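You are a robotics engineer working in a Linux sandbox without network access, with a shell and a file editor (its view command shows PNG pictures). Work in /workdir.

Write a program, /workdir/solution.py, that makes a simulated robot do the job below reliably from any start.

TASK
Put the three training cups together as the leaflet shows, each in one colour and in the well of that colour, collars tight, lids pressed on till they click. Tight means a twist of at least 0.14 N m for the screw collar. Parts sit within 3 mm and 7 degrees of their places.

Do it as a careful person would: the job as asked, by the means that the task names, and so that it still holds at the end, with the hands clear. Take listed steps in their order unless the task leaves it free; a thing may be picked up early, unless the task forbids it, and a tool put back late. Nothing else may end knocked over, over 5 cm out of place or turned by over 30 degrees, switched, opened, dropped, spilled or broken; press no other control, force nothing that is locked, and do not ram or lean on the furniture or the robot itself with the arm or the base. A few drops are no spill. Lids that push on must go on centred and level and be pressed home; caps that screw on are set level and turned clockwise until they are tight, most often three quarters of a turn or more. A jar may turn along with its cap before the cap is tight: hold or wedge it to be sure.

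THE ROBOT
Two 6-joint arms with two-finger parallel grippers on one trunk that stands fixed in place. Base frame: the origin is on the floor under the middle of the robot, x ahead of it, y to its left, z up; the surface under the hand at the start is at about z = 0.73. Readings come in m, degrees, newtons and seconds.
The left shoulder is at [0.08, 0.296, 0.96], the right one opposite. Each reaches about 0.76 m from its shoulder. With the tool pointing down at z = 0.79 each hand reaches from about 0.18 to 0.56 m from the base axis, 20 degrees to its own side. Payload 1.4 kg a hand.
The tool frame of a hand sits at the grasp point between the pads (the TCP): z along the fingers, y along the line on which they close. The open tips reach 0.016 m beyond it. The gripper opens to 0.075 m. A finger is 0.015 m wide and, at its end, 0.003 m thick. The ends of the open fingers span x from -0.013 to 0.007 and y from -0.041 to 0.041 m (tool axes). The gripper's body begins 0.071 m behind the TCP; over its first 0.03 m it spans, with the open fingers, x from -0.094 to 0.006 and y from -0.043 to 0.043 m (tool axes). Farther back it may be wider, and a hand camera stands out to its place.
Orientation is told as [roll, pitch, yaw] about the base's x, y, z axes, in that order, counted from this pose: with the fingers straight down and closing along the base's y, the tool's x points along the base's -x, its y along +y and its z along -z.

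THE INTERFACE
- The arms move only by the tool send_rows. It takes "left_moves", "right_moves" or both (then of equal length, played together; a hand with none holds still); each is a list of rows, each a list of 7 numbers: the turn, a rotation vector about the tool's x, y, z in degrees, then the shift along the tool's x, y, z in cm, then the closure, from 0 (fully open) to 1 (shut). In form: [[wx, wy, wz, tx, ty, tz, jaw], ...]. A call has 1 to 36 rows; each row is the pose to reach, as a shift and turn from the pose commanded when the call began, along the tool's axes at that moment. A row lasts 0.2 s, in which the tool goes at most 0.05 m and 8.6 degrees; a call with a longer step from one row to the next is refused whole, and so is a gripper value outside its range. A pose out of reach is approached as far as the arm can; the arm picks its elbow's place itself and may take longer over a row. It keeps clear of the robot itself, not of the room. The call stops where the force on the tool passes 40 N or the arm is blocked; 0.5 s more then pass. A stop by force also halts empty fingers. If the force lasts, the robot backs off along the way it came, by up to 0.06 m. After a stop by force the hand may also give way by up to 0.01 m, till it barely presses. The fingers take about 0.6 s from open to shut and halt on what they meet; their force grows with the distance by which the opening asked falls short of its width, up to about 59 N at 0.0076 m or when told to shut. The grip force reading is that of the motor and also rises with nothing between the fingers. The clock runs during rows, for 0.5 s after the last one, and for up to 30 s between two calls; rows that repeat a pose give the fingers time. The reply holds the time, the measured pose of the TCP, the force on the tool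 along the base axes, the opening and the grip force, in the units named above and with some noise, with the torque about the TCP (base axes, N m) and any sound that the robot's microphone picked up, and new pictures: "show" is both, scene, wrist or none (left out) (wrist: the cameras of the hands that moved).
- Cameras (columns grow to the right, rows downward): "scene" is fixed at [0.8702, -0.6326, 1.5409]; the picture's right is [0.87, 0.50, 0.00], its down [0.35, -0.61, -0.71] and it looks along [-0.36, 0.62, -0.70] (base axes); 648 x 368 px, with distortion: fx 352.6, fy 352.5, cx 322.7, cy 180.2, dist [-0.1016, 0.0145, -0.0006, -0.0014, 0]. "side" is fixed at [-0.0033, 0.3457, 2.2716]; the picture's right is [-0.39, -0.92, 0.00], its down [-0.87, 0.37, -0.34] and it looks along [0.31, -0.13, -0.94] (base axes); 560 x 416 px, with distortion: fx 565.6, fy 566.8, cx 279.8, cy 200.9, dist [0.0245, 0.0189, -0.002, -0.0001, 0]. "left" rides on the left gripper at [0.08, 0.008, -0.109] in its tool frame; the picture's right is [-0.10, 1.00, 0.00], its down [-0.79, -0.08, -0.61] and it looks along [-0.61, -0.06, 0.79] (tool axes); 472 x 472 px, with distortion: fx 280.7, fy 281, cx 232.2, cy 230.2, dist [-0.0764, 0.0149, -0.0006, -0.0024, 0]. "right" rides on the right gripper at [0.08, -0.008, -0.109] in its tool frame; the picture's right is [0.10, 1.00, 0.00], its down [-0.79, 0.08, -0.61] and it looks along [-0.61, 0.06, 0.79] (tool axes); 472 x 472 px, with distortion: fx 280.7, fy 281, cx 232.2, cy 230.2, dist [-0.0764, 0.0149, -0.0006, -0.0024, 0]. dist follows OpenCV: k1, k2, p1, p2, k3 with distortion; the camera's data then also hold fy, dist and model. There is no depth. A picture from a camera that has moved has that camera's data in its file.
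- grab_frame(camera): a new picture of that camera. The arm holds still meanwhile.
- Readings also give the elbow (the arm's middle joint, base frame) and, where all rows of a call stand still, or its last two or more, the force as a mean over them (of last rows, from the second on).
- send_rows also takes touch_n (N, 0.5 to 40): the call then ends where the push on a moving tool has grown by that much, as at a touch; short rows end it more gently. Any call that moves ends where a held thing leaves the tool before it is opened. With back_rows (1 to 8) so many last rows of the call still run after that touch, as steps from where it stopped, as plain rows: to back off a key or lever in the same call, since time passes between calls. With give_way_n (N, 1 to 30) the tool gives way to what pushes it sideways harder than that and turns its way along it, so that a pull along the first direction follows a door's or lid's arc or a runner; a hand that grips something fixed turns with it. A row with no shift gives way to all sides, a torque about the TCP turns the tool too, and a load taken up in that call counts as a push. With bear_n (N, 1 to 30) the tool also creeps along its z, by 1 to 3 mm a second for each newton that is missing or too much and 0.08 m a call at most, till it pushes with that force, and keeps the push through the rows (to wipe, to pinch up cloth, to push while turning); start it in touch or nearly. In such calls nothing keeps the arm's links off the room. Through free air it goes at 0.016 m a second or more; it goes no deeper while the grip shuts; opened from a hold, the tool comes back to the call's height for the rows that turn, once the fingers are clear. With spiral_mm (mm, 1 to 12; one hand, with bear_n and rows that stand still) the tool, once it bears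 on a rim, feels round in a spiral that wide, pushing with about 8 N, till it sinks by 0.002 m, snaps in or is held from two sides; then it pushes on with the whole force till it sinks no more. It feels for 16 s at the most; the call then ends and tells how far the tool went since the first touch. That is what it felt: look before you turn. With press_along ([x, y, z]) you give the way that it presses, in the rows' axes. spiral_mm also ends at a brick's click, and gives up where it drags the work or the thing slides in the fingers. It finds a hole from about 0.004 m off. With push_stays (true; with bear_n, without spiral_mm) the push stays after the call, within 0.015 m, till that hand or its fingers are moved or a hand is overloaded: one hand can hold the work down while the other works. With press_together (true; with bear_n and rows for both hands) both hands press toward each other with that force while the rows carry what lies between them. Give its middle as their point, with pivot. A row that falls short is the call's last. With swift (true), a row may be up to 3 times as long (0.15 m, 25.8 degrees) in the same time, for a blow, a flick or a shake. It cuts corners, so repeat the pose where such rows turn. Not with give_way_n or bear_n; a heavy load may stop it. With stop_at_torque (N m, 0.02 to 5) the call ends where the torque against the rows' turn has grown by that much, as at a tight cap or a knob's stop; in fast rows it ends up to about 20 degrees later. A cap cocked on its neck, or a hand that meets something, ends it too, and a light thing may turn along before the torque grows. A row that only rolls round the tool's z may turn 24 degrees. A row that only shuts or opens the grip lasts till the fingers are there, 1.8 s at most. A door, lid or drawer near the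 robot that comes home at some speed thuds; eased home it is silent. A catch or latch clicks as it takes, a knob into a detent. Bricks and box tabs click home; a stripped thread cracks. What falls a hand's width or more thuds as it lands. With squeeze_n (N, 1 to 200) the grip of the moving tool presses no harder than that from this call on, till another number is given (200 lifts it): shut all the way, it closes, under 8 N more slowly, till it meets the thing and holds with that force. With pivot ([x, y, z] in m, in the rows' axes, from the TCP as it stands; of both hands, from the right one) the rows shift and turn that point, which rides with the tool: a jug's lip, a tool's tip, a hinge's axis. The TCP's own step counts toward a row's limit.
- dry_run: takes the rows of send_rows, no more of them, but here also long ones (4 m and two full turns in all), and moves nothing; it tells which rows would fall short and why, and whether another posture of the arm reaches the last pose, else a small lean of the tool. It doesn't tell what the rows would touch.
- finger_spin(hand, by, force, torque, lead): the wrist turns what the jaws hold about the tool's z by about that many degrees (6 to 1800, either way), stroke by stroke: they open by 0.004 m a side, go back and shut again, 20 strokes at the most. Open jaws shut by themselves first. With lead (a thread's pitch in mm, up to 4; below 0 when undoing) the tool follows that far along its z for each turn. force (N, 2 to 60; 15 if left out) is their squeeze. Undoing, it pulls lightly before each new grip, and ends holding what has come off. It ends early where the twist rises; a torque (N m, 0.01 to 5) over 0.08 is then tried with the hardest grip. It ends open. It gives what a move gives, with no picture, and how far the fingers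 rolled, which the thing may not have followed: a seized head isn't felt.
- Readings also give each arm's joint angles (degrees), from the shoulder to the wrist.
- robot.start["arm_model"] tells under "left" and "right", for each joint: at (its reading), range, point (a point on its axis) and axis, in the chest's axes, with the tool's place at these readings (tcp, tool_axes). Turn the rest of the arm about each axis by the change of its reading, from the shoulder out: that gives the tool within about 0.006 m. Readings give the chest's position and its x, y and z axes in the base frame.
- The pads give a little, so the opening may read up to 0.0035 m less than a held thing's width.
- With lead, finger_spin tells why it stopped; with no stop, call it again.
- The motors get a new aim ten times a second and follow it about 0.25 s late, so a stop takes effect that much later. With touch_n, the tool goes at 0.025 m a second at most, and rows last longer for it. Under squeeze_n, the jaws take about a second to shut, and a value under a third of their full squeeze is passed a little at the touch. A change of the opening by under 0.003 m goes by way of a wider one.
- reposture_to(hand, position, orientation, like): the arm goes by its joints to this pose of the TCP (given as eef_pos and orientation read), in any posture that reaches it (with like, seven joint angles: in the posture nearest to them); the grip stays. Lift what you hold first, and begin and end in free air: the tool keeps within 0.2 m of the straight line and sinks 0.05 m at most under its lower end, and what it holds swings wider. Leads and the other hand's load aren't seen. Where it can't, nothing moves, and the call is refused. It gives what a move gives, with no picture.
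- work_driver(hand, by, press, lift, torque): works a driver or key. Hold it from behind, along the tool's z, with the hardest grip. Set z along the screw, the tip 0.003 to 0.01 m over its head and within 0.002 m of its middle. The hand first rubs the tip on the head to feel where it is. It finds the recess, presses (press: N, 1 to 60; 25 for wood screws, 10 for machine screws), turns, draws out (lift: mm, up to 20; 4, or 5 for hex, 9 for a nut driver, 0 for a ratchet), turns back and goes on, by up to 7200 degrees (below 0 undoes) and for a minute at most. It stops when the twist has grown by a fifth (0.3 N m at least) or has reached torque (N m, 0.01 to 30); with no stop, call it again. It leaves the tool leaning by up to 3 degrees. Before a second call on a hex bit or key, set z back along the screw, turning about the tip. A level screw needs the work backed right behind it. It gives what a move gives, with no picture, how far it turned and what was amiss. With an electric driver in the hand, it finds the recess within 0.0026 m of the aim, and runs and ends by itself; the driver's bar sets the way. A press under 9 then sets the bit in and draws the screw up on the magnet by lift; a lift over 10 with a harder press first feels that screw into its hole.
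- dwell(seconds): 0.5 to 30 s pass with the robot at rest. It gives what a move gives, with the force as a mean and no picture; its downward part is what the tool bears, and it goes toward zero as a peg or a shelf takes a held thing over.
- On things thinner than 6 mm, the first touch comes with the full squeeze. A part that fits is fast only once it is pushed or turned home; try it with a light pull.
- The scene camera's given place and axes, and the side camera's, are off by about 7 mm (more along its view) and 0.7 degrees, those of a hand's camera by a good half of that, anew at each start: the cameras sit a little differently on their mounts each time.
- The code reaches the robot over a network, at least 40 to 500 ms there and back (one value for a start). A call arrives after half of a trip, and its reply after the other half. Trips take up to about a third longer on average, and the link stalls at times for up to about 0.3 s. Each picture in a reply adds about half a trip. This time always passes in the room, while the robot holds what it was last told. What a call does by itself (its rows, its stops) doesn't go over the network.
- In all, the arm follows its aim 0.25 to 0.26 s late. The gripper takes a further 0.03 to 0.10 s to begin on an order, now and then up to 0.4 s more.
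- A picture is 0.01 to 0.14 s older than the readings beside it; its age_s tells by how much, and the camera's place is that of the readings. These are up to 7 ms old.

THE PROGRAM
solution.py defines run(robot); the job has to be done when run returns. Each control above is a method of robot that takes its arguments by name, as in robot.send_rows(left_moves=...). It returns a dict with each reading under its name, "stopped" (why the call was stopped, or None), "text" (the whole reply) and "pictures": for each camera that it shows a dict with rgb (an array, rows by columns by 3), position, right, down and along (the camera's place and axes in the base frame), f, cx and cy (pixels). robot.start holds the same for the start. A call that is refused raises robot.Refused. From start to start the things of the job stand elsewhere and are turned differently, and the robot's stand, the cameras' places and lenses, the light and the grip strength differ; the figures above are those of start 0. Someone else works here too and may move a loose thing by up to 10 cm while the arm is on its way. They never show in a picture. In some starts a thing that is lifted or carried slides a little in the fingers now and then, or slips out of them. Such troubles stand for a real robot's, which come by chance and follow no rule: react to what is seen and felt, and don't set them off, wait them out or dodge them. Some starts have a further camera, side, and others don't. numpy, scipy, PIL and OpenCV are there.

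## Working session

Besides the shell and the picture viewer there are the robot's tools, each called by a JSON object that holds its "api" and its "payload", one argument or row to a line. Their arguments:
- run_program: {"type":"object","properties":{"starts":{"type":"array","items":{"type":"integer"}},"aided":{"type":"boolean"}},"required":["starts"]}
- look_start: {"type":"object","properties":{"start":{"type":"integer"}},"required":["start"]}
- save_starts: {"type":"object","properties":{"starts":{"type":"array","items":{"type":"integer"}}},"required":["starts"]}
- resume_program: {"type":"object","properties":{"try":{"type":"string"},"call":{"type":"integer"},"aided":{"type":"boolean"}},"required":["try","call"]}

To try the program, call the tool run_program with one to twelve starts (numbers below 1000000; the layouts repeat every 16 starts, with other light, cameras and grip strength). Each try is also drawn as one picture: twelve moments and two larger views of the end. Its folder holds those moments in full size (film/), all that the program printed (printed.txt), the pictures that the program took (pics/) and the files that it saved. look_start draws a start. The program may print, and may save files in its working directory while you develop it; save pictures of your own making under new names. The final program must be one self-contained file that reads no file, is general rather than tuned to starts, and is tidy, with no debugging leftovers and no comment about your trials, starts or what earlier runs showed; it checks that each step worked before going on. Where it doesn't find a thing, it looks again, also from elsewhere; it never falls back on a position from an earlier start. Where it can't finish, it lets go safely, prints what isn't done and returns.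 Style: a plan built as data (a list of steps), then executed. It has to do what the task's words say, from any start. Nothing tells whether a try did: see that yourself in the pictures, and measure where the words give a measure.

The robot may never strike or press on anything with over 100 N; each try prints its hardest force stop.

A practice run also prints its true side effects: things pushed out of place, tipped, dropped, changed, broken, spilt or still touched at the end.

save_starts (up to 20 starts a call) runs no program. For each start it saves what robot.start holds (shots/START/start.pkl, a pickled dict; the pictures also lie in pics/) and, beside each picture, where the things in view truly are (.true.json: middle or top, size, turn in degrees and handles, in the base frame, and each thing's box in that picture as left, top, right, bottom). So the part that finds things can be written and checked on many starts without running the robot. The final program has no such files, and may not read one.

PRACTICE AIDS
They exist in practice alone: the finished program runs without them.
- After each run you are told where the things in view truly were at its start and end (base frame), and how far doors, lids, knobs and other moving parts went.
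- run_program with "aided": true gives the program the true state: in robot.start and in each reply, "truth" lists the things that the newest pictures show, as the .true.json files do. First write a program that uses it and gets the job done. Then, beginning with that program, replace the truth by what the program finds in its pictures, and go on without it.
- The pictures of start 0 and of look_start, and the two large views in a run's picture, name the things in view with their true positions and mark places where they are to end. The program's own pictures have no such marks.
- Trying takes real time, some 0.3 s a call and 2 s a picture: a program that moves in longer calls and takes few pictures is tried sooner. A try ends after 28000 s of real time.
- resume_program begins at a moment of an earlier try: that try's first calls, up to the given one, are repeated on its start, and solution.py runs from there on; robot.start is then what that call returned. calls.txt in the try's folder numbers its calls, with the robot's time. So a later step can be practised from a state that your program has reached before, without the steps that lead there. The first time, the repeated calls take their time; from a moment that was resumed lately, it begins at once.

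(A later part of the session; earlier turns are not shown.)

```bash
cd /workdir && cat src/p3_vision.py
```

```text
# ---------------------------------------------------------------- pictures

# A finger's outline as the hand camera sees it (tool axes; y counts from the pad).
FINGER = np.array([(6, 23.7, -50), (5.8, 7.6, -10.7), (6.2, 2.5, 16), (5.5, 0, 16),
                   (-6.5, 0, 16), (-35.7, 0, -25), (-70, 0, -50)]) * MM
GRIPPER_BODY_ROW = 0.71
EDGE_NOISE = 0.6
BOARD_CHROMA = np.array([0.11, -0.19])
GLARE = 243

Outline = namedtuple("Outline", "pose points tangents outwards silhouette colours")
Edges = namedtuple("Edges", "points rays normals weights silhouette counted")
Match = namedtuple("Match", "pose quality count information pull middle")


def soft_step(x):
    return 1 / (1 + np.exp(-np.clip(x, -30, 30)))


def sample(image, places):
    places = places.astype(np.float32)
    return cv2.remap(image, places[..., 0], places[..., 1], cv2.INTER_LINEAR, borderMode=cv2.BORDER_REPLICATE)


def finger_outline(opening, sign):
    return (FINGER + (0, opening / 2, 0)) * (1, sign, 1)


def peak_offsets(strength, score, steps):
    """For each row: the sub-pixel place of its best scoring peak, and that peak's column."""
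    rows, best = np.arange(len(score)), score.argmax(1)
    before, top, after = (strength[rows, best + k] for k in range(3))
    bend = np.minimum(before - 2 * top + after, -1e-6)
    return steps[best] + 0.5 * np.clip(0.5 * (before - after) / bend, -0.5, 0.5), best


class View:
    """One picture of a hand camera, with the readings that belong to it."""

    def __init__(self, reply, side):
        picture = reply["pictures"][side]
        self.side, self.reading = side, tool_reading(reply, side)
        self.opening = reply[side + "_gripper_width"]
        self.rgb = np.asarray(picture["rgb"], np.float32)
        self.height, self.width = self.rgb.shape[:2]
        self.focal = picture["f"]
        self.matrix = np.array([[self.focal, 0, picture["cx"]],
                                [0, picture.get("fy", self.focal), picture["cy"]], [0, 0, 1]])
        self.distortion = np.array(picture.get("dist", np.zeros(5)), float)
        u, _, v = np.linalg.svd(np.c_[picture["right"], picture["down"], picture["along"]])
        self.stated_mount = inverse(self.reading) @ frame(u @ v, picture["position"])
        self.tool = self.camera = self.hidden = self.colours = None
        red, green, blue = cv2.split(np.log(cv2.GaussianBlur(self.rgb, (0, 0), 0.6) + 12))
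        self.chroma = cv2.merge([red - green, blue - green])

    def classify(self, board_chroma):
        """How teal, yellow, pink and white each pixel is; above zero means it has that colour."""
        red, blue = cv2.split(self.chroma + np.float32(BOARD_CHROMA - board_chroma))
        pink = red + 0.9 * blue
        self.colours = cv2.merge([np.minimum(-pink, 0.15 - red) - 0.27, -blue - 1.25 * np.maximum(red, 0) - 0.22,
                                  pink - 0.25, 2 * (0.085 - cv2.magnitude(red - 0.045, blue + 0.055))])

    def mask(self, colour):
        mask = (self.colours[..., colour] > 0) & (self.hidden == 0)
        if colour == WHITE:
            mask &= (self.rgb[..., 1] > 45) & (self.rgb[..., 0] < GLARE)
            mask = cv2.morphologyEx(mask.astype(np.uint8), cv2.MORPH_OPEN, np.ones((4, 4), np.uint8)) > 0
        return mask

    def pixels(self, points):
        """Pixel places of points in the camera's frame."""
        depth = np.maximum(points[:, 2], MM)
        x, y = np.clip(points[:, 0] / depth, -1.6, 1.6), np.clip(points[:, 1] / depth, -1.6, 1.6)
        k1, k2, p1, p2, k3 = self.distortion
        square = x * x + y * y
        gain = 1 + square * (k1 + square * (k2 + square * k3))
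        bent = np.stack([x * gain + 2 * p1 * x * y + p2 * (square + 2 * x * x),
                         y * gain + 2 * p2 * x * y + p1 * (square + 2 * y * y)], 1)
        return bent * np.diag(self.matrix)[:2] + self.matrix[:2, 2]

    def project(self, points):
        return self.pixels(carry(inverse(self.camera), points))

    def rays(self, pixels):
        """Points at depth 1 (x and y only) behind the pixels."""
        flat = np.asarray(pixels, float).reshape(-1, 1, 2)
        return cv2.undistortPointsIter(flat, self.matrix, self.distortion, None, None, (3, 12, 1e-6)).reshape(-1, 2)

    def on_level(self, pixel, level):
        """Where the pixel's ray meets a level; far away if it never does."""
        ray = self.camera[:3, :3] @ np.r_[self.rays(pixel)[0], 1]
        return self.camera[:3, 3] + ray * (level - self.camera[2, 3]) / min(ray[2], -0.01)

    def hide_gripper(self, mount):
        self.hidden = np.zeros((self.height, self.width), np.uint8)
        self.hidden[int(GRIPPER_BODY_ROW * self.height):] = 1
        for sign in (1, -1):
            corners = self.pixels(carry(inverse(mount), finger_outline(self.opening, sign)))
            cv2.fillPoly(self.hidden, [np.round(corners).astype(np.int32)], 1)
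        self.hidden = cv2.dilate(self.hidden, np.ones((5, 5), np.uint8))

    def shows(self, points):
        """Which points, in the camera's frame, lie in the picture and clear of the gripper."""
        pixels = self.pixels(points)
        shown = (points[:, 2] > 0.03) & (pixels > 3).all(1) & (pixels < (self.width - 4, self.height - 4)).all(1)
        shown[shown] = self.hidden[pixels[shown, 1].astype(int), pixels[shown, 0].astype(int)] == 0
        return shown

    def profiles(self, image, pixels, normals, steps):
        """Values of the image across each edge, averaged a little along it."""
        places = pixels[:, None] + steps[:, None] * normals[:, None]
        aside = (normals[:, ::-1] * (1, -1))[:, None]
        return (sample(image, places) + sample(image, places + aside) + sample(image, places - aside)) / 3

    def lines(self, pixels, normals):
        """Edge lines through the pixels, undistorted: their rays and their normals in pixels."""
        rays = self.rays(pixels)
        run = unit(self.rays(pixels + normals[:, ::-1] * (1, -1)) - rays)
        return rays, run[:, ::-1] * (-self.focal, self.focal)

    def outline(self, shape, colour, pose, others):
        """The part of the shape's outline that nothing hides."""
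        local = inverse(self.camera) @ pose
        eye = inverse(local)[:3, 3]
        outline = shape.outline(eye, colour)
        shown = self.shows(carry(local, outline[0]))
        point, tangent, normal, silhouette, tint = (column[shown] for column in outline)
        sight = unit(eye - point)
        out = unit(cross(tangent, sight))
        out *= np.sign((out * normal).sum(1))[:, None]
        seen = ~blocks(shape, point + 0.5 * MM * (out + sight) + 0.3 * MM * normal, sight)
        for other, other_colour, other_pose in others:
            into = inverse(other_pose) @ pose
            back = sight @ into[:3, :3].T
            for margin in (-MM, MM):
                seen[seen] = ~blocks(other, carry(into, (point + margin * out)[seen]), back[seen], np.linalg.norm(eye))
            if other_colour == colour:
                edge = seen & silhouette
                silhouette[edge] = ~blocks(other, carry(into, (point + MM * out)[edge]), -back[edge])
        if colour is not None:
            edge = seen & silhouette
            silhouette[edge] = ~blocks(shape, (point + 1.2 * MM * out)[edge], -sight[edge])
        return Outline(pose, *(column[seen] for column in (point, tangent, out, silhouette, tint)))

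    def edges(self, outline, pose, reach):
        """Picture edges within `reach` pixels of the outline, put at the pose."""
        _, point, tangent, out, silhouette, tint = outline
        if len(point) < 12:
            return None
        local = inverse(self.camera) @ pose
        pixels = self.pixels(carry(local, point))
        normals = unit(self.pixels(carry(local, point + 0.1 * MM * tangent)) - pixels)[:, ::-1] * (1, -1)
        normals *= np.sign((normals * (self.pixels(carry(local, point + 0.1 * MM * out)) - pixels)).sum(1))[:, None]
        steps = np.arange(-reach - 2, reach + 2.01, 0.5)
        colours = self.profiles(self.rgb, pixels, normals, steps)
        change = colours[:, 2:] - colours[:, :-2]
        change = np.linalg.norm(change - 0.45 * change.mean(2, keepdims=True), axis=2)
        strength = change[:, 2:-2] / 2 + (change[:, 1:-3] + change[:, 3:-1]) / 4
        rows = np.arange(len(point))
        member = sample(self.colours, pixels[:, None] + steps[:, None] * normals[:, None])[rows, :, tint]
        inner, outer = member[:, :-8], member[:, 8:]
        if tint[0] == WHITE:
            fitting = np.where(silhouette[:, None], np.clip(0.45 + 4 * (inner - outer), 0.05, 1), 0.7)
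            fitting *= soft_step((inner + 0.55) / 0.08)
        else:
            fitting = np.where(silhouette[:, None], np.clip(6 * (inner - outer), 0, 1) * soft_step((inner + 0.15) / 0.03),
                               soft_step(np.maximum(inner, outer) / 0.03))
            fitting[tint < 0] = 1
        middle = strength[:, 1:-1]
        fitting *= (middle >= strength[:, :-2]) & (middle > strength[:, 2:])
        steps = steps[4:-4]
        places, best = peak_offsets(strength, np.sqrt(middle) * fitting * np.exp(-0.5 * (steps / reach) ** 2), steps)
        top = middle[rows, best] ** 2
        weights = np.minimum(1.5 * fitting[rows, best], 1) * top / (top + 20)
        rays, normals = self.lines(pixels + places[:, None] * normals, normals)
        return Edges(point, rays, normals, weights, silhouette, np.where(silhouette, 1.0, 0.3))


def misfit(edges, pose, camera):
    """Pixel distances of the outline from its edges, and their slopes for a nudge of the pose."""
    arms = edges.points @ pose[:3, :3].T
    seen = carry(inverse(camera), arms + pose[:3, 3])
    rays = seen[:, :2] / seen[:, 2:]
    slope = np.c_[edges.normals, -(rays * edges.normals).sum(1)] / seen[:, 2:] @ camera[:3, :3].T
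    return ((rays - edges.rays) * edges.normals).sum(1), np.c_[slope, cross(arms, slope)]


def align(find_edges, pose, doubt, camera, reaches):
    """Move a pose, within its covariance `doubt`, until its outline lies on the picture's edges."""
    start, prior = pose, np.linalg.inv(doubt)
    for reach in reaches:
        edges = find_edges(pose, reach)
        if edges is None:
            return None
        for stage in range(4):
            error, slope = misfit(edges, pose, camera)
            width = 0.4 + reach / (2 + stage)
            weights = edges.weights * edges.counted / (EDGE_NOISE * (1 + (error / width) ** 2)) ** 2
            information, pull = slope.T @ (slope * weights[:, None]), -slope.T @ (weights * error)
            step = np.linalg.solve(information + prior, pull - prior @ offset(pose, start))
            pose, error, pull = nudge(pose, step), error + slope @ step, pull - information @ step
    found = edges.weights * np.exp(-0.5 * (error / 0.9) ** 2)
    return Match(pose, found @ edges.counted / edges.counted.sum(), edges.counted.sum(), information, pull,
                 carry(pose, edges.points).mean(0))


def match_shape(view, shape, colour, pose, doubt, others, reaches):
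    """Fit a shape to the picture; `others` are (shape, colour, pose) of what may hide it."""
    def sight(other, other_pose):
        ray = carry(other_pose, other.centre[None])[0] - view.camera[:3, 3]
        return unit(ray), math.asin(min(1.0, other.radius / np.linalg.norm(ray)))

    ray, size = sight(shape, pose)
    near = []
    for other in others:
        other_ray, other_size = sight(other[0], other[2])
        if ray @ other_ray > math.cos(size + other_size):
            near.append(other)
    outline = view.outline(shape, colour, pose, near)

    def find_edges(at, reach):
        nonlocal outline
        step = offset(at, outline.pose)
        if np.linalg.norm(step[:3]) > 4 * MM or np.linalg.norm(step[3:]) > 3 * DEG:
            outline = view.outline(shape, colour, at, near)
        return view.edges(outline, at, reach)

    return align(find_edges, pose, doubt, view.camera, reaches)


def find_mount(view):
    """The camera's true seat on its hand, from the outline of the fingers."""
    brightness = view.rgb.mean(2)
    points, tangents, signs = [], [], []
    for sign in (1, -1):
        corners = finger_outline(view.opening, sign)[:-1]
        for a, b in zip(corners, corners[1:]):
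            for point in along(a, b, 2.5 * MM):
                points.append(point)
                tangents.append(unit(b - a))
                signs.append(sign)
    points, tangents, signs = np.array(points), np.array(tangents), np.array(signs)

    def find_edges(tool, reach):
        pixels = view.pixels(carry(tool, points))
        normals = unit(view.pixels(carry(tool, points + 0.1 * MM * tangents)) - pixels)[:, ::-1] * (-1, 1)
        normals *= signs[:, None]
        steps = np.arange(-reach - 1, reach + 1.01, 0.5)
        values = view.profiles(brightness, pixels, normals, steps)
        rise = values[:, 2:] - values[:, :-2]
        middle, steps = rise[:, 1:-1], steps[2:-2]
        score = middle / (values[:, 2:-2] + 10) * (middle >= rise[:, 2:]) * (middle >= rise[:, :-2])
        places, best = peak_offsets(rise, score * np.exp(-0.5 * (steps / reach) ** 2), steps)
        top = np.maximum(middle[np.arange(len(best)), best], 0) ** 2
        rays, normals = view.lines(pixels + places[:, None] * normals, normals)
        return Edges(points, rays, normals, top / (top + 36), signs > 0, np.ones(len(points)))

    tool = inverse(view.stated_mount)
    about = lever(tool[:3, 3])
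    doubt = about @ spread(3 * MM, 4 * MM, 0.25 * DEG, 0.25 * DEG) @ about.T
    match = align(find_edges, tool, doubt, np.eye(4), (20, 16, 12, 8, 6, 4, 3, 3))
    return inverse(match.pose), match.quality


def steady_mount(views):
    """The camera's seat as the clearer of several pictures have it."""
    found = sorted(map(find_mount, views), key=lambda entry: -entry[1])
    mounts = [mount for mount, quality in found if quality > 0.75 * found[0][1]]
    return nudge(mounts[0], np.median([offset(mount, mounts[0]) for mount in mounts], 0))


def stamp(view, shape, pose, corner, size, scale):
    """The shape's silhouette on a grid of `size` cells of `scale` pixels that begins at `corner`."""
    cells = np.clip((view.project(carry(pose, shape.cloud)) - corner) / scale + 0.5, 0, size - 1).astype(int)
    image = np.zeros((size, size), np.float32)
    image[cells[:, 1], cells[:, 0]] = 1
    image = cv2.morphologyEx(image, cv2.MORPH_CLOSE, np.ones((3, 3), np.uint8))
    return image * cv2.blur(image, (3, 3)) ** 1.5


def blobs(mask, least):
    """Middles and areas of the mask's patches, largest first."""
    joined = cv2.dilate(mask.astype(np.uint8), np.ones((3, 3), np.uint8))
    _, _, stats, middles = cv2.connectedComponentsWithStats(joined)
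    areas = stats[:, cv2.CC_STAT_AREA]
    return [(middles[i], areas[i]) for i in np.argsort(-areas) if i > 0 and areas[i] >= least]


def likely_poses(view, pixel, mask, unknown, kinds):
    """(overlap, kind, pose) for each way a part may lie on the patch at `pixel`, best first."""
    size, slack = 64, 11
    middle = view.on_level(pixel, BOARD_Z + 0.02)
    scale = 2.8 * MM * view.focal / carry(inverse(view.camera), middle[None])[0, 2]
    corner = pixel - scale * size / 2
    ticks = np.roll(np.arange(size), slack) * scale
    places = np.stack(np.meshgrid(ticks + corner[0], ticks + corner[1]), -1).astype(np.float32)
    patch = cv2.remap(mask.astype(np.float32), places, None, cv2.INTER_LINEAR)
    known = np.maximum(patch, 1 - cv2.remap(unknown.astype(np.float32), places, None, cv2.INTER_LINEAR, borderValue=1))
    patch, known = fft.rfft2(patch), fft.rfft2(known)
    guesses = []
    for kind in kinds:
        shape = SHAPES[kind]
        for tilt, count, span, usual in LIES[kind]:
            pose = resting(kind, tilt * DEG, 0, (TABLE_Z + BOARD_Z) / 2)
            level = carry(pose, shape.centre[None])[0, 2]
            poses = [spin(heading) @ pose for heading in np.arange(count) * span * DEG / count]
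            place = shift(*view.on_level(pixel, level)[:2])
            stamps = np.array([stamp(view, shape, place @ pose, corner, size, scale) for pose in poses])
            halos = np.array([cv2.dilate(np.sign(image), np.ones((9, 9), np.uint8)) for image in stamps])
            inner, outer = fft.rfft2(stamps).conj(), fft.rfft2(halos).conj()
            common, visible, around = (fft.irfft2(product)[:, :2 * slack + 1, :2 * slack + 1]
                                       for product in (patch * inner, known * inner, patch * outer))
            unseen = stamps.sum((1, 2), keepdims=True) - visible
            overlap = common / (visible + around - common + 0.25 * unseen + 5)
            for i in np.argsort(-overlap.max((1, 2)))[:2]:
                _, score, _, cell = cv2.minMaxLoc(overlap[i].copy())
                place = view.on_level(pixel + (np.array(cell) - slack) * scale, level)
                guesses.append((score * (1 if usual else 0.85), kind, shift(*place[:2]) @ poses[i]))
    return sorted(guesses, key=lambda guess: -guess[0])
```

```bash
cd /workdir && cat src/p4_world.py
```

```text
# ---------------------------------------------------------------- what is known of the world

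GOOD_MATCH, SURE_MATCH = 0.55, 0.72
CLOSE_RANGE = 0.42

# The workplace, measured from where the holder stands at first.
BOARD_LOW, BOARD_HIGH = np.array([-0.06, -0.43]), np.array([0.22, 0.43])
BOARD_SAMPLES = np.array([(x, y, 0) for x in np.arange(-0.04, 0.2, 0.02) for y in np.arange(-0.4, 0.41, 0.02)])
PEG_PLACES = [(0.145, y) for y in (-0.09, 0.0, 0.09)]

# How a hand holds a part: the part's pose in the tool's frame, the axis it may swivel round, its width.
Hold = namedtuple("Hold", "side grip swivel width")


@dataclass(eq=False)
class Part:
    kind: str
    colour: int
    index: int
    pose: np.ndarray = None
    last_place: np.ndarray = None
    sightings: int = 0
    misses: int = 0
    trust: float = 0.0
    seen: Match = None
    fitted: bool = False

    @property
    def shape(self):
        return SHAPES[self.kind]

    @property
    def middle(self):
        return carry(self.pose, self.shape.centre[None])[0]

    @property
    def slot(self):
        start = 2 * ERROR_COUNT + 6 * self.index
        return slice(start, start + 6)

    def __str__(self):
        return self.kind if self.colour in (None, WHITE) else f"{COLOUR_NAMES[self.colour]} {self.kind}"


class World:
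    """Kalman filter over both arms' reading errors and the poses of all parts."""

    def __init__(self):
        self.holder = Part("holder", None, 0)
        self.parts = [self.holder]
        for kind in ASSEMBLY:
            for colour in (TEAL, YELLOW, PINK):
                self.parts.append(Part(kind, WHITE if kind == "spout" else colour, len(self.parts)))
        self.errors = {side: ERROR_MEAN.copy() for side in SIDES}
        self.error_slot = {side: slice(i * ERROR_COUNT, (i + 1) * ERROR_COUNT) for i, side in enumerate(SIDES)}
        self.mounts, self.last_reading = {}, {}
        self.board = None
        self.board_chromas = {side: [] for side in SIDES}
        self.held = self.hold = self.grip = None
        self.doubt = np.diag(np.r_[ERROR_SIZE, ERROR_SIZE, np.ones(6 * len(self.parts))] ** 2)

    def true_pose(self, side, reading):
        return nudge(reading, error_basis(side, reading) @ self.errors[side])

    def reading_for(self, side, pose):
        """What the arm reads when its tool is truly at the pose."""
        reading = pose
        for _ in range(3):
            reading = nudge(pose, -error_basis(side, reading) @ self.errors[side])
        return reading

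    def nominal(self, side, poses):
        """True tool poses as an arm without errors in its stand and its tool's seat would have them."""
        errors, base = self.errors[side], shift(*shoulder(side))
        return base @ inverse(nudge(base, errors[16:22])) @ poses @ inverse(nudge(np.eye(4), errors[:6]))

    def loose(self):
        """The parts whose place is known and that no hand holds."""
        return [part for part in self.parts if part.pose is not None and part is not self.held]

    def missing(self):
        return [part for part in self.parts if part.pose is None]

    def pegs(self):
        return [] if self.board is None else [self.board @ shift(x, y) for x, y in PEG_PLACES]

    def well(self, colour):
        return self.holder.pose @ shift(*self.holder.shape.well(colour))

    def solids(self, *but):
        """(shape, colour, pose) of everything that can hide a part."""
        return ([(part.shape, part.colour, part.pose) for part in self.parts
                 if part.pose is not None and part not in but]
                + [(SHAPES["peg"], -1, pose) for pose in self.pegs()])

    def in_work_area(self, point):
        x, y = point[:2] if self.board is None else (point - self.board[:3, 3])[:2] + (0.48, 0)
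        return 0.18 < point[0] and x < 0.77 and -0.65 < y < 0.47

    def put(self, part, pose, doubt):
        """Forget what was known of the part and give it a new pose."""
        part.pose, part.misses, part.trust = pose, 0, 0.0
        self.doubt[part.slot, :] = self.doubt[:, part.slot] = 0
        self.doubt[part.slot, part.slot] = doubt

    def attach(self, part, base, pose, doubt):
        """Give the part a pose that is known relative to another part."""
        self.put(part, pose, doubt)
        link = lever(pose[:3, 3] - base.pose[:3, 3])
        self.doubt[part.slot, :] += link @ self.doubt[base.slot, :]
        self.doubt[:, part.slot] += self.doubt[:, base.slot] @ link.T

    def lose(self, part):
        if part.pose is not None:
            part.last_place = part.middle
        part.pose, part.trust, part.fitted = None, 0.0, False
        if part is self.held:
            self.held = None

    def take(self, part, hold):
        """From now on the part's state is its pose in the tool's frame."""
        self.held, self.hold, self.grip, part.fitted = part, hold, hold.grip, False
        self.put(part, part.pose, self.grip_doubt(1.2 * MM, 0.4 * MM))

    def grip_doubt(self, slide, play):
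        """Covariance of a grip that may slide between the pads but hardly give across them."""
        doubt = np.diag([slide, play, slide, 50 * play, 45 * slide, 50 * play]) ** 2
        doubt[3:, 3:] += np.outer(self.hold.swivel, self.hold.swivel) * (60 * slide) ** 2
        about = lever(self.grip[:3, 3] - (0, 0, 7 * MM))
        return about @ doubt @ about.T

    def jostle(self, parts, doubt):
        """The parts may have been moved a little, all together."""
        links = np.zeros((len(self.doubt), 6))
        for part in parts:
            links[part.slot] = lever(part.pose[:3, 3] - parts[0].pose[:3, 3])
        self.doubt += links @ doubt @ links.T

    def correct(self, rows, surprise):
        """Kalman update with measurements of unit variance."""
        gain = np.linalg.solve(rows @ self.doubt @ rows.T + np.eye(len(rows)), rows @ self.doubt).T
        step = gain @ surprise
        self.doubt -= gain @ rows @ self.doubt
        self.doubt = (self.doubt + self.doubt.T) / 2
        for side, slot in self.error_slot.items():
            self.errors[side] += step[slot]
        for part in self.loose():
            part.pose = nudge(part.pose, step[part.slot])
        if self.held:
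            self.grip = nudge(self.grip, step[self.held.slot])

    def aim(self, view):
        view.tool = self.true_pose(view.side, view.reading)
        view.camera = view.tool @ self.mounts[view.side]
        if self.held and self.hold.side == view.side:
            self.held.pose = view.tool @ self.grip

    def relative_rows(self, view, part):
        """How the state moves the part relative to the camera."""
        rows = np.zeros((6, len(self.doubt)))
        if part is self.held:
            rows[:, part.slot] = np.kron(np.eye(2), view.tool[:3, :3])
        else:
            rows[:, part.slot] = np.eye(6)
            arm = part.pose[:3, 3] - view.tool[:3, 3]
            rows[:, self.error_slot[view.side]] = -lever(arm) @ error_basis(view.side, view.reading)
        return rows

    def measurement(self, view, part, match):
        """A match as rows and surprises of unit variance, allowing for the outline's own errors."""
        ray = match.middle - view.camera[:3, 3]
        depth, angle = (0.002, 0.15 * DEG) if part is self.holder else (0.006, 1.0 * DEG)
        floor = spread(0, 0, angle, angle)
        floor[:3, :3] = 0.0007 ** 2 * (ray @ ray) * np.eye(3) + depth ** 2 * np.outer(ray, ray)
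        about = lever(match.pose[:3, 3] - match.middle)
        soften = np.eye(6) + match.information @ about @ floor @ about.T
        information, pull = np.linalg.solve(soften, match.information), np.linalg.solve(soften, match.pull)
        values, vectors = np.linalg.eigh((information + information.T) / 2)
        root, vectors = np.sqrt(values[values > 1]), vectors[:, values > 1].T
        surprise = root * (vectors @ offset(match.pose, part.pose)) + vectors @ pull / root
        return root[:, None] * vectors @ self.relative_rows(view, part), surprise

    def disagreement(self, rows, surprise):
        return surprise @ np.linalg.solve(rows @ self.doubt @ rows.T + np.eye(len(rows)), surprise)

    def telling(self, view, part, match):
        """Whether a match is good enough to overrule the estimate."""
        return (np.linalg.norm(match.middle - view.camera[:3, 3]) < CLOSE_RANGE and match.count > (80 if part.fitted else 60)
                and match.quality > (0.68 if part.fitted else GOOD_MATCH))

    def fuse(self, view, part, match):
        """Take a match in; if it disagrees with the estimate, the part has moved."""
        if part is self.held:
            if self.disagreement(*self.measurement(view, part, match)) > 25:
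                self.put(part, part.pose, self.grip_doubt(10 * MM, 0.5 * MM))
        elif part.sightings and not self.telling(view, part, match):
            if self.disagreement(*self.measurement(view, part, match)) > 35:
                part.trust *= 0.9
                return
        elif self.disagreement(*self.measurement(view, part, match)) > 60:
            self.put(part, *self.at_rest(part.kind, match.pose))
            if self.disagreement(*self.measurement(view, part, match)) > 60:
                self.put(part, match.pose, spread(0.03, 8 * MM, 12 * DEG, 20 * DEG))
        self.correct(*self.measurement(view, part, match))
        self.aim(view)
        part.seen, part.misses, part.trust = match, 0, max(part.trust, match.quality)
        part.sightings += 1

    def ground(self, point, margin=0.0):
        """Height of what a thing at the point stands on; None in a well or near the board's edge."""
        if self.board is None:
            return None
        if self.holder.pose is not None and any(np.linalg.norm((point - self.well(colour)[:3, 3])[:2]) < 0.012
                                                for colour in (TEAL, YELLOW, PINK)):
            return None
        place = carry(inverse(self.board), point[None])[0, :2]
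        inside = min((place - BOARD_LOW).min(), (BOARD_HIGH - place).min())
        return None if abs(inside) < margin else BOARD_Z if inside > 0 else TABLE_Z

    def at_rest(self, kind, pose):
        """A rough pose made level where the part can only stand level, and its covariance."""
        level = turn((0, 0, heading_of(pose)))
        if kind == "holder":
            return frame(level, (*pose[:2, 3], BOARD_Z)), spread(0.05, 0.2 * MM, 0.05 * DEG, 20 * DEG)
        ground = self.ground(pose[:3, 3], 0.035)
        if kind != "ring" and ground and tilt_of(pose) < 25 * DEG and abs(pose[2, 3] - ground) < 0.02:
            return frame(level, (*pose[:2, 3], ground)), spread(0.03, 0.3 * MM, 0.3 * DEG, 20 * DEG)
        return pose, spread(0.03, 5 * MM, 12 * DEG, 20 * DEG)

    def wander(self, view):
        """The arm's remainder error fades with the way since its last picture."""
        step = offset(view.reading, self.last_reading.get(view.side, view.reading))
        self.last_reading[view.side] = view.reading
        keep = 0.9 * math.exp(-np.linalg.norm(step[:3]) / 0.15 - np.linalg.norm(step[3:]) / 0.7)
        end = self.error_slot[view.side].stop
        rest = slice(end - 6, end)
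        self.errors[view.side][-6:] *= keep
        self.doubt[rest, :] *= keep
        self.doubt[:, rest] *= keep
        self.doubt[rest, rest] += np.diag(ERROR_SIZE[-6:] ** 2) * (1 - keep ** 2)

    def share_in_view(self, view, part):
        return view.shows(carry(inverse(view.camera) @ part.pose, part.shape.cloud[::7])).mean()

    def track(self, view, part):
        """Find a known part again near its expected place."""
        rows = self.relative_rows(view, part)
        doubt = rows @ self.doubt @ rows.T
        distance = np.linalg.norm(part.middle - view.camera[:3, 3])
        blur = math.sqrt(np.trace(doubt[:3, :3]) / 3) * view.focal / distance
        others = self.solids(part)
        match = match_shape(view, part.shape, part.colour, part.pose, doubt + spread(MM, MM, DEG, 3 * DEG), others,
                            [reach for reach in (24, 16, 10, 6) if reach < 4 * blur] + [4, 2])
        if match is None or match.count < 30:
            return
        if match.quality < SURE_MATCH and match.count > 45:
            wider = match_shape(view, part.shape, part.colour, part.pose,
                                doubt + spread(10 * MM, 4 * MM, 6 * DEG, 15 * DEG), others, (16, 10, 6, 4, 2))
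            if wider and wider.count > 30 and wider.quality > max(match.quality + 0.1, GOOD_MATCH + 0.1):
                match = wider
        if match.quality > GOOD_MATCH:
            self.fuse(view, part, match)
        elif distance < CLOSE_RANGE:
            part.trust = 0.0
            part.misses += match.quality < 0.4 and match.count > 45

    def find_heading(self, ring, view):
        """Take in a picture after the ring may have turned on its cup by any angle."""
        self.prepare(view)
        fits = [match_shape(view, ring.shape, ring.colour, ring.pose @ spin(angle * DEG), spread(MM, MM, DEG, 10 * DEG),
                            self.solids(ring), (10, 6, 3, 2)) for angle in range(0, 180, 15)]
        best = max(fits, key=lambda match: match.quality ** 3 * match.count if match else 0)
        if best:
            ring.pose = ring.pose @ spin(heading_of(best.pose) - heading_of(ring.pose))
        self.jostle([ring], spread(0, 0, 0, 10 * DEG))
        self.observe(view)

    def find_holder(self, view):
        """Two coloured well floors at the right distance give the holder's pose."""
        shape = self.holder.shape
        floors = [(colour, view.on_level(pixel, BOARD_Z + shape.FLOOR)) for colour in (TEAL, YELLOW, PINK)
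                  for pixel, _ in blobs(view.mask(colour), 120)[:6]]
        matches = []
        for first, a in floors:
            for second, b in floors:
                if second == first + 1 and abs(np.linalg.norm(a - b) / shape.PITCH - 1) < 0.2:
                    pose = (frame(turn((0, 0, math.atan2(b[0] - a[0], a[1] - b[1]))), (a + b) / 2)
                            @ shift(*-(shape.well(first) + shape.well(second)) / 2))
                    matches.append(match_shape(view, shape, None, pose, spread(0.02, 0.02, 4 * DEG, 6 * DEG),
                                               [], (14, 10, 7, 5, 3, 2)))
        matches = [match for match in matches if match and match.quality > GOOD_MATCH and match.count > 120]
        if matches:
            best = max(matches, key=lambda match: match.quality)
            self.put(self.holder, *self.at_rest("holder", best.pose))
            self.correct(*self.measurement(view, self.holder, best))
            self.aim(view)
            self.track(view, self.holder)

    def silhouettes(self, view, solids):
        """Mask of the pixels that the solids cover."""
        mask = np.zeros((view.height, view.width), np.uint8)
        for shape, _, pose in solids:
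            points = carry(inverse(view.camera) @ pose, shape.cloud)
            pixels = np.round(view.pixels(points[points[:, 2] > 0.03])).astype(np.int32)
            if len(pixels) > 3:
                cv2.fillConvexPoly(mask, cv2.convexHull(pixels), 1)
        return cv2.dilate(mask, np.ones((5, 5), np.uint8)) > 0

    def unsure(self, colour):
        """The parts of a colour that are missing or were never seen well where they are thought to be."""
        return [part for part in self.parts if part.colour == colour and part is not self.held and not part.fitted
                and (part.pose is None or part.trust < SURE_MATCH or part.sightings < 2 and not part.seen)]

    def detect(self, view, colour):
        """Explain patches of one colour that no surely known part accounts for."""
        kinds = ("spout",) if colour == WHITE else ("cup", "ring", "collar", "lid")
        tried = []
        while self.unsure(colour) and len(tried) < 6:
            vague = self.unsure(colour)
            solids = self.solids(*vague)
            if self.holder.pose is not None and colour != WHITE:
                solids.append((SHAPES["floor"], colour, self.well(colour)))
            mask = view.mask(colour) & ~self.silhouettes(view, [solid for solid in solids if solid[1] == colour])
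            fresh = []
            for pixel, area in blobs(mask, 80):
                place = view.on_level(pixel, BOARD_Z + 0.02)
                distance = np.linalg.norm(place - view.camera[:3, 3])
                if (self.in_work_area(place) and distance < 0.55 and area * (distance / view.focal / MM) ** 2 > 250
                        and all(np.linalg.norm(pixel - other) > 4 for other in tried)):
                    fresh.append(pixel)
            if not fresh:
                return
            tried.append(fresh[0])
            unknown = self.silhouettes(view, [solid for solid in solids if solid[0] is not self.holder.shape])
            unknown |= (view.hidden > 0) | (view.rgb[..., 0] >= GLARE)
            found = self.explain(view, colour, likely_poses(view, fresh[0], mask, unknown, kinds), solids)
            if found:
                self.adopt(view, vague, *found)

    def explain(self, view, colour, guesses, solids):
        """The kind and match of the guess that fits the picture best, if any fits."""
        fits, wanted = [], [part.kind for part in self.unsure(colour)]
        for overlap, kind, pose in guesses[:6]:
            if overlap > max(0.3, 0.75 * guesses[0][0]):
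                pose, doubt = self.at_rest(kind, pose)
                match = match_shape(view, SHAPES[kind], colour, pose, doubt + spread(0, 3 * MM, DEG, 0),
                                    solids, (8, 6, 4, 3, 2))
                if match and match.count > 45 and match.quality > GOOD_MATCH + 0.05 and self.in_work_area(match.middle):
                    evidence = match.count ** 0.7 * (match.quality - 0.45) * overlap
                    fits.append((evidence * (1.4 if kind in wanted else 1), kind, match))
        return max(fits, key=lambda fit: fit[0])[1:] if fits else None

    def adopt(self, view, vague, kind, match):
        """Give a new find to an unsure part of its kind, unless that part explains the picture as well."""
        middle = carry(match.pose, SHAPES[kind].centre[None])[0]
        gaps = {part: 0.15 if part.pose is None else np.linalg.norm(part.middle - middle) for part in vague}
        there = [part for part in vague if gaps[part] < 0.03]
        if any(part.seen and part.seen.quality > match.quality - 0.04 for part in there):
            return
        fitting = [part for part in vague if part.kind == kind and (part in there or not part.seen)]
        if fitting:
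            for part in there:
                self.lose(part)
            part = min(fitting, key=lambda part: gaps[part] + 0.2 * (part not in there and part.trust > 0))
            self.put(part, *self.at_rest(kind, match.pose))
            part.sightings = 0
            self.fuse(view, part, match)

    def balance(self, view):
        """Sort the picture's colours, with the pale board as the camera's colour reference."""
        chromas = self.board_chromas[view.side]
        if self.board is not None and self.held is None:
            points = carry(inverse(view.camera) @ self.board, BOARD_SAMPLES)
            pixels = view.pixels(points[view.shows(points)]).astype(int)
            found = view.chroma[pixels[:, 1], pixels[:, 0]]
            found = found[np.linalg.norm(found - BOARD_CHROMA, axis=1) < 0.15]
            if len(found) > 60:
                chromas.append(np.median(found, 0))
        view.classify(np.median(chromas, 0) if chromas else BOARD_CHROMA)

    def prepare(self, view):
        view.hide_gripper(self.mounts[view.side])
        self.aim(view)
        self.balance(view)

    def observe(self, view):
        """Take in one picture: follow the known parts and search it for the missing ones."""
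        self.wander(view)
        self.prepare(view)
        for part in self.parts:
            part.seen = None
        if self.held:
            self.doubt[self.held.slot, self.held.slot] += self.grip_doubt(0.3 * MM, 0)
            self.track(view, self.held)
        if self.holder.pose is None:
            self.find_holder(view)
            if self.holder.seen and self.board is None:
                self.board = self.holder.pose
                self.balance(view)
        for part in sorted(self.loose(), key=lambda part: -part.sightings):
            if part.seen is None and self.share_in_view(view, part) > 0.25:
                self.track(view, part)
                if part.misses >= np.clip(part.sightings, 1, 2) and not part.fitted:
                    self.lose(part)
        for colour in (TEAL, YELLOW, PINK, WHITE):
            self.detect(view, colour)
```

```bash
cd /workdir && cat src/p5_plan.py
```

```text
# ---------------------------------------------------------------- planning

FULL_OPENING = 75 * MM
MAX_STRETCH, FULL_STRETCH = 0.509, 0.513
STANDOFF, LIFT, LET_GO, ROUTE_ROOM = 0.05, 0.02, 0.012, 0.02
LIGHT_PRESS, FIRM_PRESS = 11, 28

# Ways to put a part down between two grasps: tilt, number of directions, cost.
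RESTS = {
    "cup": ((0, 1, 4), (90, 8, 5)),
    "ring": ((65, 12, 4),),
    "spout": ((0, 1, 4), (20, 6, 5.5)),
    "collar": ((0, 1, 4), (20, 6, 5.5)),
    "lid": ((0, 1, 4), (20, 6, 5.5)),
}

# Where a part may be pinched: a point on a cylinder's axis, that axis, the directions round it,
# the cylinder's width, how far beyond the TCP the pads meet it, the spare opening, and a cost.
Pinch = namedtuple("Pinch", "centre axis headings width pad spare cost")
PINCHES = {
    "cup": [Pinch((0, 0, 64), UP, [0], 52, 4, 23, 0)],
    "ring": [Pinch((0, 0, 2), UP, range(0, 180, 15), 56, 6, 19, 0),
             Pinch((0, 50.3, -21.5), UP, range(0, 360, 15), 8, 8, 16, 1.5),
             Pinch((0, 47.6, -35.5), (0, 0.25, 0.97), range(0, 360, 15), 8, 8, 16, 1.5),
             Pinch((25, 0, 2), (0, 1, 0), [0, 180], 4, 6, 20, 1.5)],
    "spout": [Pinch((0, 0, 32), UP, [0], 15.5, 9, 26, 0)],
    "collar": [Pinch((0, 0, 13), UP, [0], 52.5, 9, 22, 0), Pinch((0, 0, 15.5), UP, [0], 52.5, 9, 14, 0.6)],
    "lid": [Pinch((0, 0, 16), UP, [0], 50, 9, 25, 0), Pinch((0, 0, 21), UP, [0], 50, 9, 16, 0.5)],
}
Grasp = namedtuple("Grasp", "pose swivel width opening cost")
Transfer = namedtuple("Transfer", "side grasp rest cost")


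def finger_points(opening, spacing, margin=0.0):
    """Points on the inner and outer faces of both fingers, in the tool's frame."""
    rows, z = [], 16 * MM + margin
    while z > -0.055:
        back = np.interp(z, FINGER[[6, 5, 4], 2], FINGER[[6, 5, 4], 0]) - margin
        thickness = np.interp(z, FINGER[:3, 2], FINGER[:3, 1])
        step = spacing * (1 if z > -0.01 else 2.5)
        for x in np.linspace(back, 6 * MM + margin, int((6 * MM - back) / step) + 2):
            rows += [(x, sign * (opening / 2 + y), z) for sign in (1, -1) for y in (0, thickness)]
        z -= step
    return np.array(rows)


@functools.cache
def hand_points(opening):
    """Points on the fingers, the gripper's body, its camera and the wrist."""
    return np.concatenate([finger_points(opening, 6 * MM),
                           box_points((-0.094, -0.045, -0.101), (0.006, 0.045, -0.066), 0.025),
                           box_points((0.069, -0.02, -0.12), (0.091, 0.02, -0.098), 0.02),
                           along(np.array([0.01, 0, -0.11]), np.array([0.07, 0, -0.11]), 0.015),
                           *(0.035 * circle(8) + (-0.044, 0, z) for z in (-0.13, -0.17, -0.2))])


def pinch_pose(seat, heading, pitch, pad):
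    return seat @ frame(hand_axes(heading, pitch)) @ shift(1.5 * MM, 0, -pad)


@functools.cache
def symmetries(kind):
    """Turns that leave a part as it was."""
    return np.array([spin(angle * DEG) for angle in range(0, 360, 180 if kind == "ring" else 15)])


@functools.cache
def grasps(kind):
    """All ways to hold a kind of part, as one Grasp of arrays."""
    rows = []
    for pinch in PINCHES[kind]:
        seat = frame(turn((-math.atan2(pinch.axis[1], pinch.axis[2]), 0, 0)), np.array(pinch.centre) * MM)
        width, opening = pinch.width * MM, (pinch.width + pinch.spare) * MM
        fingers = np.concatenate([finger_points(gap, 3 * MM, MM) for gap in (width + 4 * MM, opening)])
        for pitch in range(-175, 181, 5):
            for heading in pinch.headings:
                pose = pinch_pose(seat, heading * DEG, pitch * DEG, pinch.pad * MM)
                inside_out = pose[0, 2] > -0.2 if pinch.centre[0] else abs(pitch) > 135
                if kind == "ring" and (inside_out or SHAPES[kind].contains(*carry(pose, fingers).T).any()):
                    continue
                rows.append((pose, pinch.axis @ pose[:3, :3], width, opening,
                             pinch.cost + min(((pitch - 20) / 40) ** 2, 2)))
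    return Grasp(*map(np.array, zip(*rows)))


def posture_cost(side, poses):
    """How awkward the tool poses are for the arm; infinite out of its range."""
    q, stretch = joints(side, poses)
    room = np.minimum(q - JOINT_RANGE[:, 0], JOINT_RANGE[:, 1] - q)
    cost = (np.maximum(stretch - 0.47, 0) / 0.035) ** 2 + ((q[..., 4] - math.pi / 2) / 1.2) ** 2 + (q[..., 5] / 2.2) ** 2
    cost = cost + (np.maximum(1 - room.min(-1) / (20 * DEG), 0)) ** 2
    return np.where((stretch < MAX_STRETCH) & (room.min(-1) > 6 * DEG), cost, np.inf)


class Planner:
    """Collision checks and choices of grasps, places and routes for the world as it stands."""
    FAR = 0.03

    def __init__(self, world, *ignored):
        self.world = world
        clouds = [carry(part.pose, part.shape.cloud) for part in world.loose() if part not in ignored]
        clouds += [carry(pose, SHAPES["peg"].cloud) for pose in world.pegs()]
        self.tree = cKDTree(np.concatenate([np.zeros((1, 3)), *clouds]), balanced_tree=False, compact_nodes=False)
        self.boxes = [((-2, -2, 0), (2, 2, TABLE_Z)), ((-0.3, -0.47, 0), (0.175, 0.47, 0.89))]
        if world.board is not None:
            x, y = world.board[:2, 3]
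            self.boxes += [((*BOARD_LOW + (x, y), 0), (*BOARD_HIGH + (x, y), BOARD_Z)),
                           ((x + 0.285, y - 0.25, 0), (2, y + 0.7, 0.81)),
                           ((0, y + 0.475, 0), (x + 0.11, 2, 0.80))]

    def gaps(self, points):
        """Distance of each point from the furniture, and from the parts."""
        fixed = np.full(points.shape[:-1], self.FAR)
        for low, high in self.boxes:
            near = points[..., 2] < high[2] + self.FAR
            outside = np.maximum(np.maximum(low - points[near], points[near] - high), 0)
            fixed[near] = np.minimum(fixed[near], np.linalg.norm(outside, axis=-1))
        return fixed, np.minimum(self.tree.query(points, distance_upper_bound=self.FAR)[0], self.FAR)

    def clearance(self, poses, points):
        return np.minimum(*self.gaps(carry(poses, points))).min(-1)

    def posture(self, side, poses):
        return posture_cost(side, self.world.nominal(side, poses))

    def hold_cost(self, side, poses, opening, rise):
        """Cost of having the hand at each pose, coming along its fingers and leaving `rise` upward."""
        backed = poses @ shift(z=-STANDOFF)
        cost = self.posture(side, poses) + 0.2 * (self.posture(side, backed) + self.posture(side, shift(z=rise) @ poses))
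        points = hand_points(round(opening, 3))
        tips = np.where(points[:, 2] > 0, 6 * MM, 0)
        for stops, stride in ((poses, 23), (poses, 1), (poses @ shift(z=-STANDOFF / 2), 3), (backed, 3)):
            live = np.isfinite(cost)
            fixed, loose = self.gaps(carry(stops[live], points[::stride]))
            room = np.minimum(fixed + tips[::stride], loose + tips[::stride] / 2).min(-1)
            blocked = (np.minimum(fixed, loose).min(-1) < 1.5 * MM) | (room < 5 * MM)
            cost[live] += np.where(blocked, np.inf, (stride == 1) * 4 * np.maximum(1 - room / 0.016, 0) ** 2)
        return cost

    def grasp_costs(self, kind, pose, rise, wanted=True, letting_go=False):
        """Costs of the wanted grasps of a part at the pose, by arm, grasp and symmetry."""
        options = grasps(kind)
        openings = options.width + LET_GO if letting_go else options.opening
        costs = np.full((len(SIDES), len(openings), len(symmetries(kind))), np.inf)
        for opening in np.unique(openings):
            some = (openings == opening) & wanted
            poses = pose @ symmetries(kind) @ options.pose[some, None]
            for table, side in zip(costs, SIDES):
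                table[some] = self.hold_cost(side, poses, opening, rise) + options.cost[some, None] / 2
        return costs

    def free_spots(self, kind):
        """Level places with room for a part, the handiest first."""
        spots, radius = [], min(SHAPES[kind].radius, 0.06)
        for x in np.arange(0.27, 0.6, 0.02):
            for y in np.arange(-0.45, 0.46, 0.03):
                ground = self.world.ground(np.array([x, y, 0]), radius + 5 * MM)
                if ground and self.world.in_work_area(np.array([x, y, 0])):
                    room = min(self.tree.query((x, y, ground + 0.015))[0] - radius, 0.06)
                    if room > 0.02:
                        spots.append((abs(x - 0.36) / 0.15 + abs(y) / 0.5 - room / 0.03, np.array([x, y, ground])))
        chosen = []
        for _, spot in sorted(spots, key=lambda entry: entry[0]):
            if len(chosen) < 4 and all(np.linalg.norm(spot - other) > 0.11 for other in chosen):
                chosen.append(spot)
        return chosen

    def rests(self, kind, spot, ways=None, extra=0):
        """(pose, cost) of the ways to put a part down at a spot between two grasps."""
        return [(resting(kind, tilt * DEG, 2 * math.pi * i / count, spot[2], *spot[:2]), cost + extra)
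                for tilt, count, cost in ways or RESTS[kind] for i in range(count)]

    def transfer(self, part, goals, rise):
        """The first move of the cheapest way to one of the (pose, cost) goals, by way of rests if need be."""
        kind = part.kind
        taking = self.grasp_costs(kind, part.pose, LIFT)
        start = taking.min(2)
        usable = np.isfinite(start).any(0)

        def tables(places, wanted):
            return [(pose, cost, self.grasp_costs(kind, pose, rise, wanted, True).min(2)) for pose, cost in places]

        def totals(places):
            return np.array([start + table + cost for _, cost, table in places])

        places = tables(goals, usable)
        if usable.any() and totals(places).min() > 6:
            ends, rests = tables(goals, True), []
            useful = usable | np.isfinite([table for _, _, table in ends]).any((0, 1))
            spots = self.free_spots(kind)
            for wanted, spot in [(useful, spot) for spot in spots] + [(True, spot) for spot in spots[:2]]:
                rests += [(pose, cost, self.grasp_costs(kind, pose, LIFT, wanted).min(2))
                          for pose, cost in self.rests(kind, spot)]
                for _ in range(3):
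                    onward = np.min([table + cost for _, cost, table in places[len(ends):] + ends], 0)
                    places = ends + [(pose, cost + (table + onward).min(), table) for pose, cost, table in rests]
                if totals(places).min() < (13 if wanted is useful else np.inf):
                    break
        costs = totals(places)
        if not np.isfinite(costs.min()):
            raise Trouble(f"there is no way to take the {part} from where it lies")
        place, arm, key = np.unravel_index(costs.argmin(), costs.shape)
        grasp = Grasp(*(column[key] for column in grasps(kind)))
        grasp = grasp._replace(pose=symmetries(kind)[taking[arm, key].argmin()] @ grasp.pose)
        return Transfer(list(SIDES)[arm], grasp, places[place][0] if place >= len(goals) else None, costs.min())

    def placing(self, places, opening, rise):
        """Of the (pose, cost) places for the held part, the handiest one as it now sits in the fingers."""
        world = self.world
        poses = np.array([pose @ symmetries(world.held.kind) for pose, _ in places])
        costs = self.hold_cost(world.hold.side, poses @ inverse(world.grip), opening, rise)
        costs += np.array([cost for _, cost in places])[:, None]
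        return poses[np.unravel_index(costs.argmin(), costs.shape)] if np.isfinite(costs.min()) else None

    def stroke(self, seat, length):
        """Arm, pitch, first and last heading of the best clockwise stroke of at most `length` round an upright part."""
        headings, options = np.arange(150, -151, -10) * DEG, []
        for side in SIDES:
            for pitch in np.arange(5, 46, 5) * DEG:
                poses = np.array([pinch_pose(seat, heading, pitch, 9 * MM) for heading in headings])
                costs = self.hold_cost(side, poses, FULL_OPENING, 0)
                costs += 0.5 * self.posture(side, np.array([pressing(side, pose, FIRM_PRESS) for pose in poses]))
                for steps in range(min(length, 50) // 10, length // 10 + 1):
                    worst = np.lib.stride_tricks.sliding_window_view(costs, steps + 1).max(1)
                    first = worst.argmin()
                    options.append((worst[first] - 0.3 * steps + ((pitch - 15 * DEG) / (20 * DEG)) ** 2,
                                    side, pitch, headings[first], headings[first + steps]))
        cost, *best = min(options)
        if not np.isfinite(cost):
            raise Trouble("neither hand can work on this cup")
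        return best

    def vantage(self, side, point, distance, swing):
        """A tool pose that shows the point in the clear part of the hand's picture, or None."""
        bearing = math.atan2(*(point - shoulder(side))[1::-1]) + swing
        for away in distance + np.arange(0, 0.1, 0.03):
            for pitch in np.arange(10, 56, 5) * DEG:
                pose = frame(hand_axes(bearing, pitch), point) @ shift(0.31 * away - 0.08, 0, 0.109 - 0.95 * away)
                if self.posture(side, pose) < 1.5 and self.clearance(pose, hand_points(FULL_OPENING)) > 0.025:
                    return pose
        return None

    def route(self, side, start, goal, points):
        """Closely spaced commands from one to another, as low as keeps the tool's `points` clear."""
        def clearance(commands):
            return self.clearance(np.array([self.world.true_pose(side, pose) for pose in commands]), points)

        ends, best = np.minimum(clearance([start, goal]) - 2 * MM, ROUTE_ROOM), None
        for level in [0, *np.arange(max(start[2, 3], goal[2, 3]) + 0.01, 1.1, 0.025)]:
            up, down = raised(side, start, level), raised(side, goal, level)
            path = np.array([start, *straight(start, up), *joint_path(side, up, down), *straight(down, goal)])
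            path[1:-1] = [within_reach(side, pose) for pose in path[1:-1]]
            need = np.min([end + 0.15 * np.linalg.norm(path[:, :3, 3] - pose[:3, 3], axis=1)
                           for end, pose in zip(ends, (start, goal))], 0)
            spare = (clearance(path) - np.minimum(need, ROUTE_ROOM)).min()
            if best is None or spare > best[0] + MM:
                best = spare, path
            if spare >= 0:
                break
        return best[1]


def straight(start, goal):
    step = offset(goal, start)
    count = math.ceil(max(np.linalg.norm(step[:3]) / 0.012, np.linalg.norm(step[3:]) / (3 * DEG), 1))
    return [nudge(start, step * (i + 1) / count) for i in range(count)]


def joint_path(side, start, goal):
    first, last = joints(side, start)[0], joints(side, goal)[0]
    count = math.ceil(max(np.linalg.norm(last - first) / (2.5 * DEG), 1))
    return [chain(side, first + (last - first) * (i + 1) / count)[0] for i in range(count)]


def pressing(side, pose, force):
    """The command that makes the soft joints press down with the force while the tool stays at the pose."""
    return chain(side, joints(side, pose)[0] - force * jacobian(side, pose)[0][2] / JOINT_STIFFNESS)[0]


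def within_reach(side, pose):
    """The pose drawn in toward the shoulder and turned as far as the arm's length and joints ask."""
    inward = unit((shoulder(side) - pose[:3, 3]) * (1, 1, 0))
    for _ in range(200):
        q, stretch = joints(side, pose)
        if stretch < FULL_STRETCH:
            break
        pose = shift(*MM * inward) @ pose
    allowed = np.clip(q, JOINT_RANGE[:, 0] + 3 * DEG, JOINT_RANGE[:, 1] - 3 * DEG)
    return pose if (allowed == q).all() else chain(side, allowed)[0]


def raised(side, pose, level):
    return within_reach(side, shift(z=max(level - pose[2, 3], 0)) @ pose)
```

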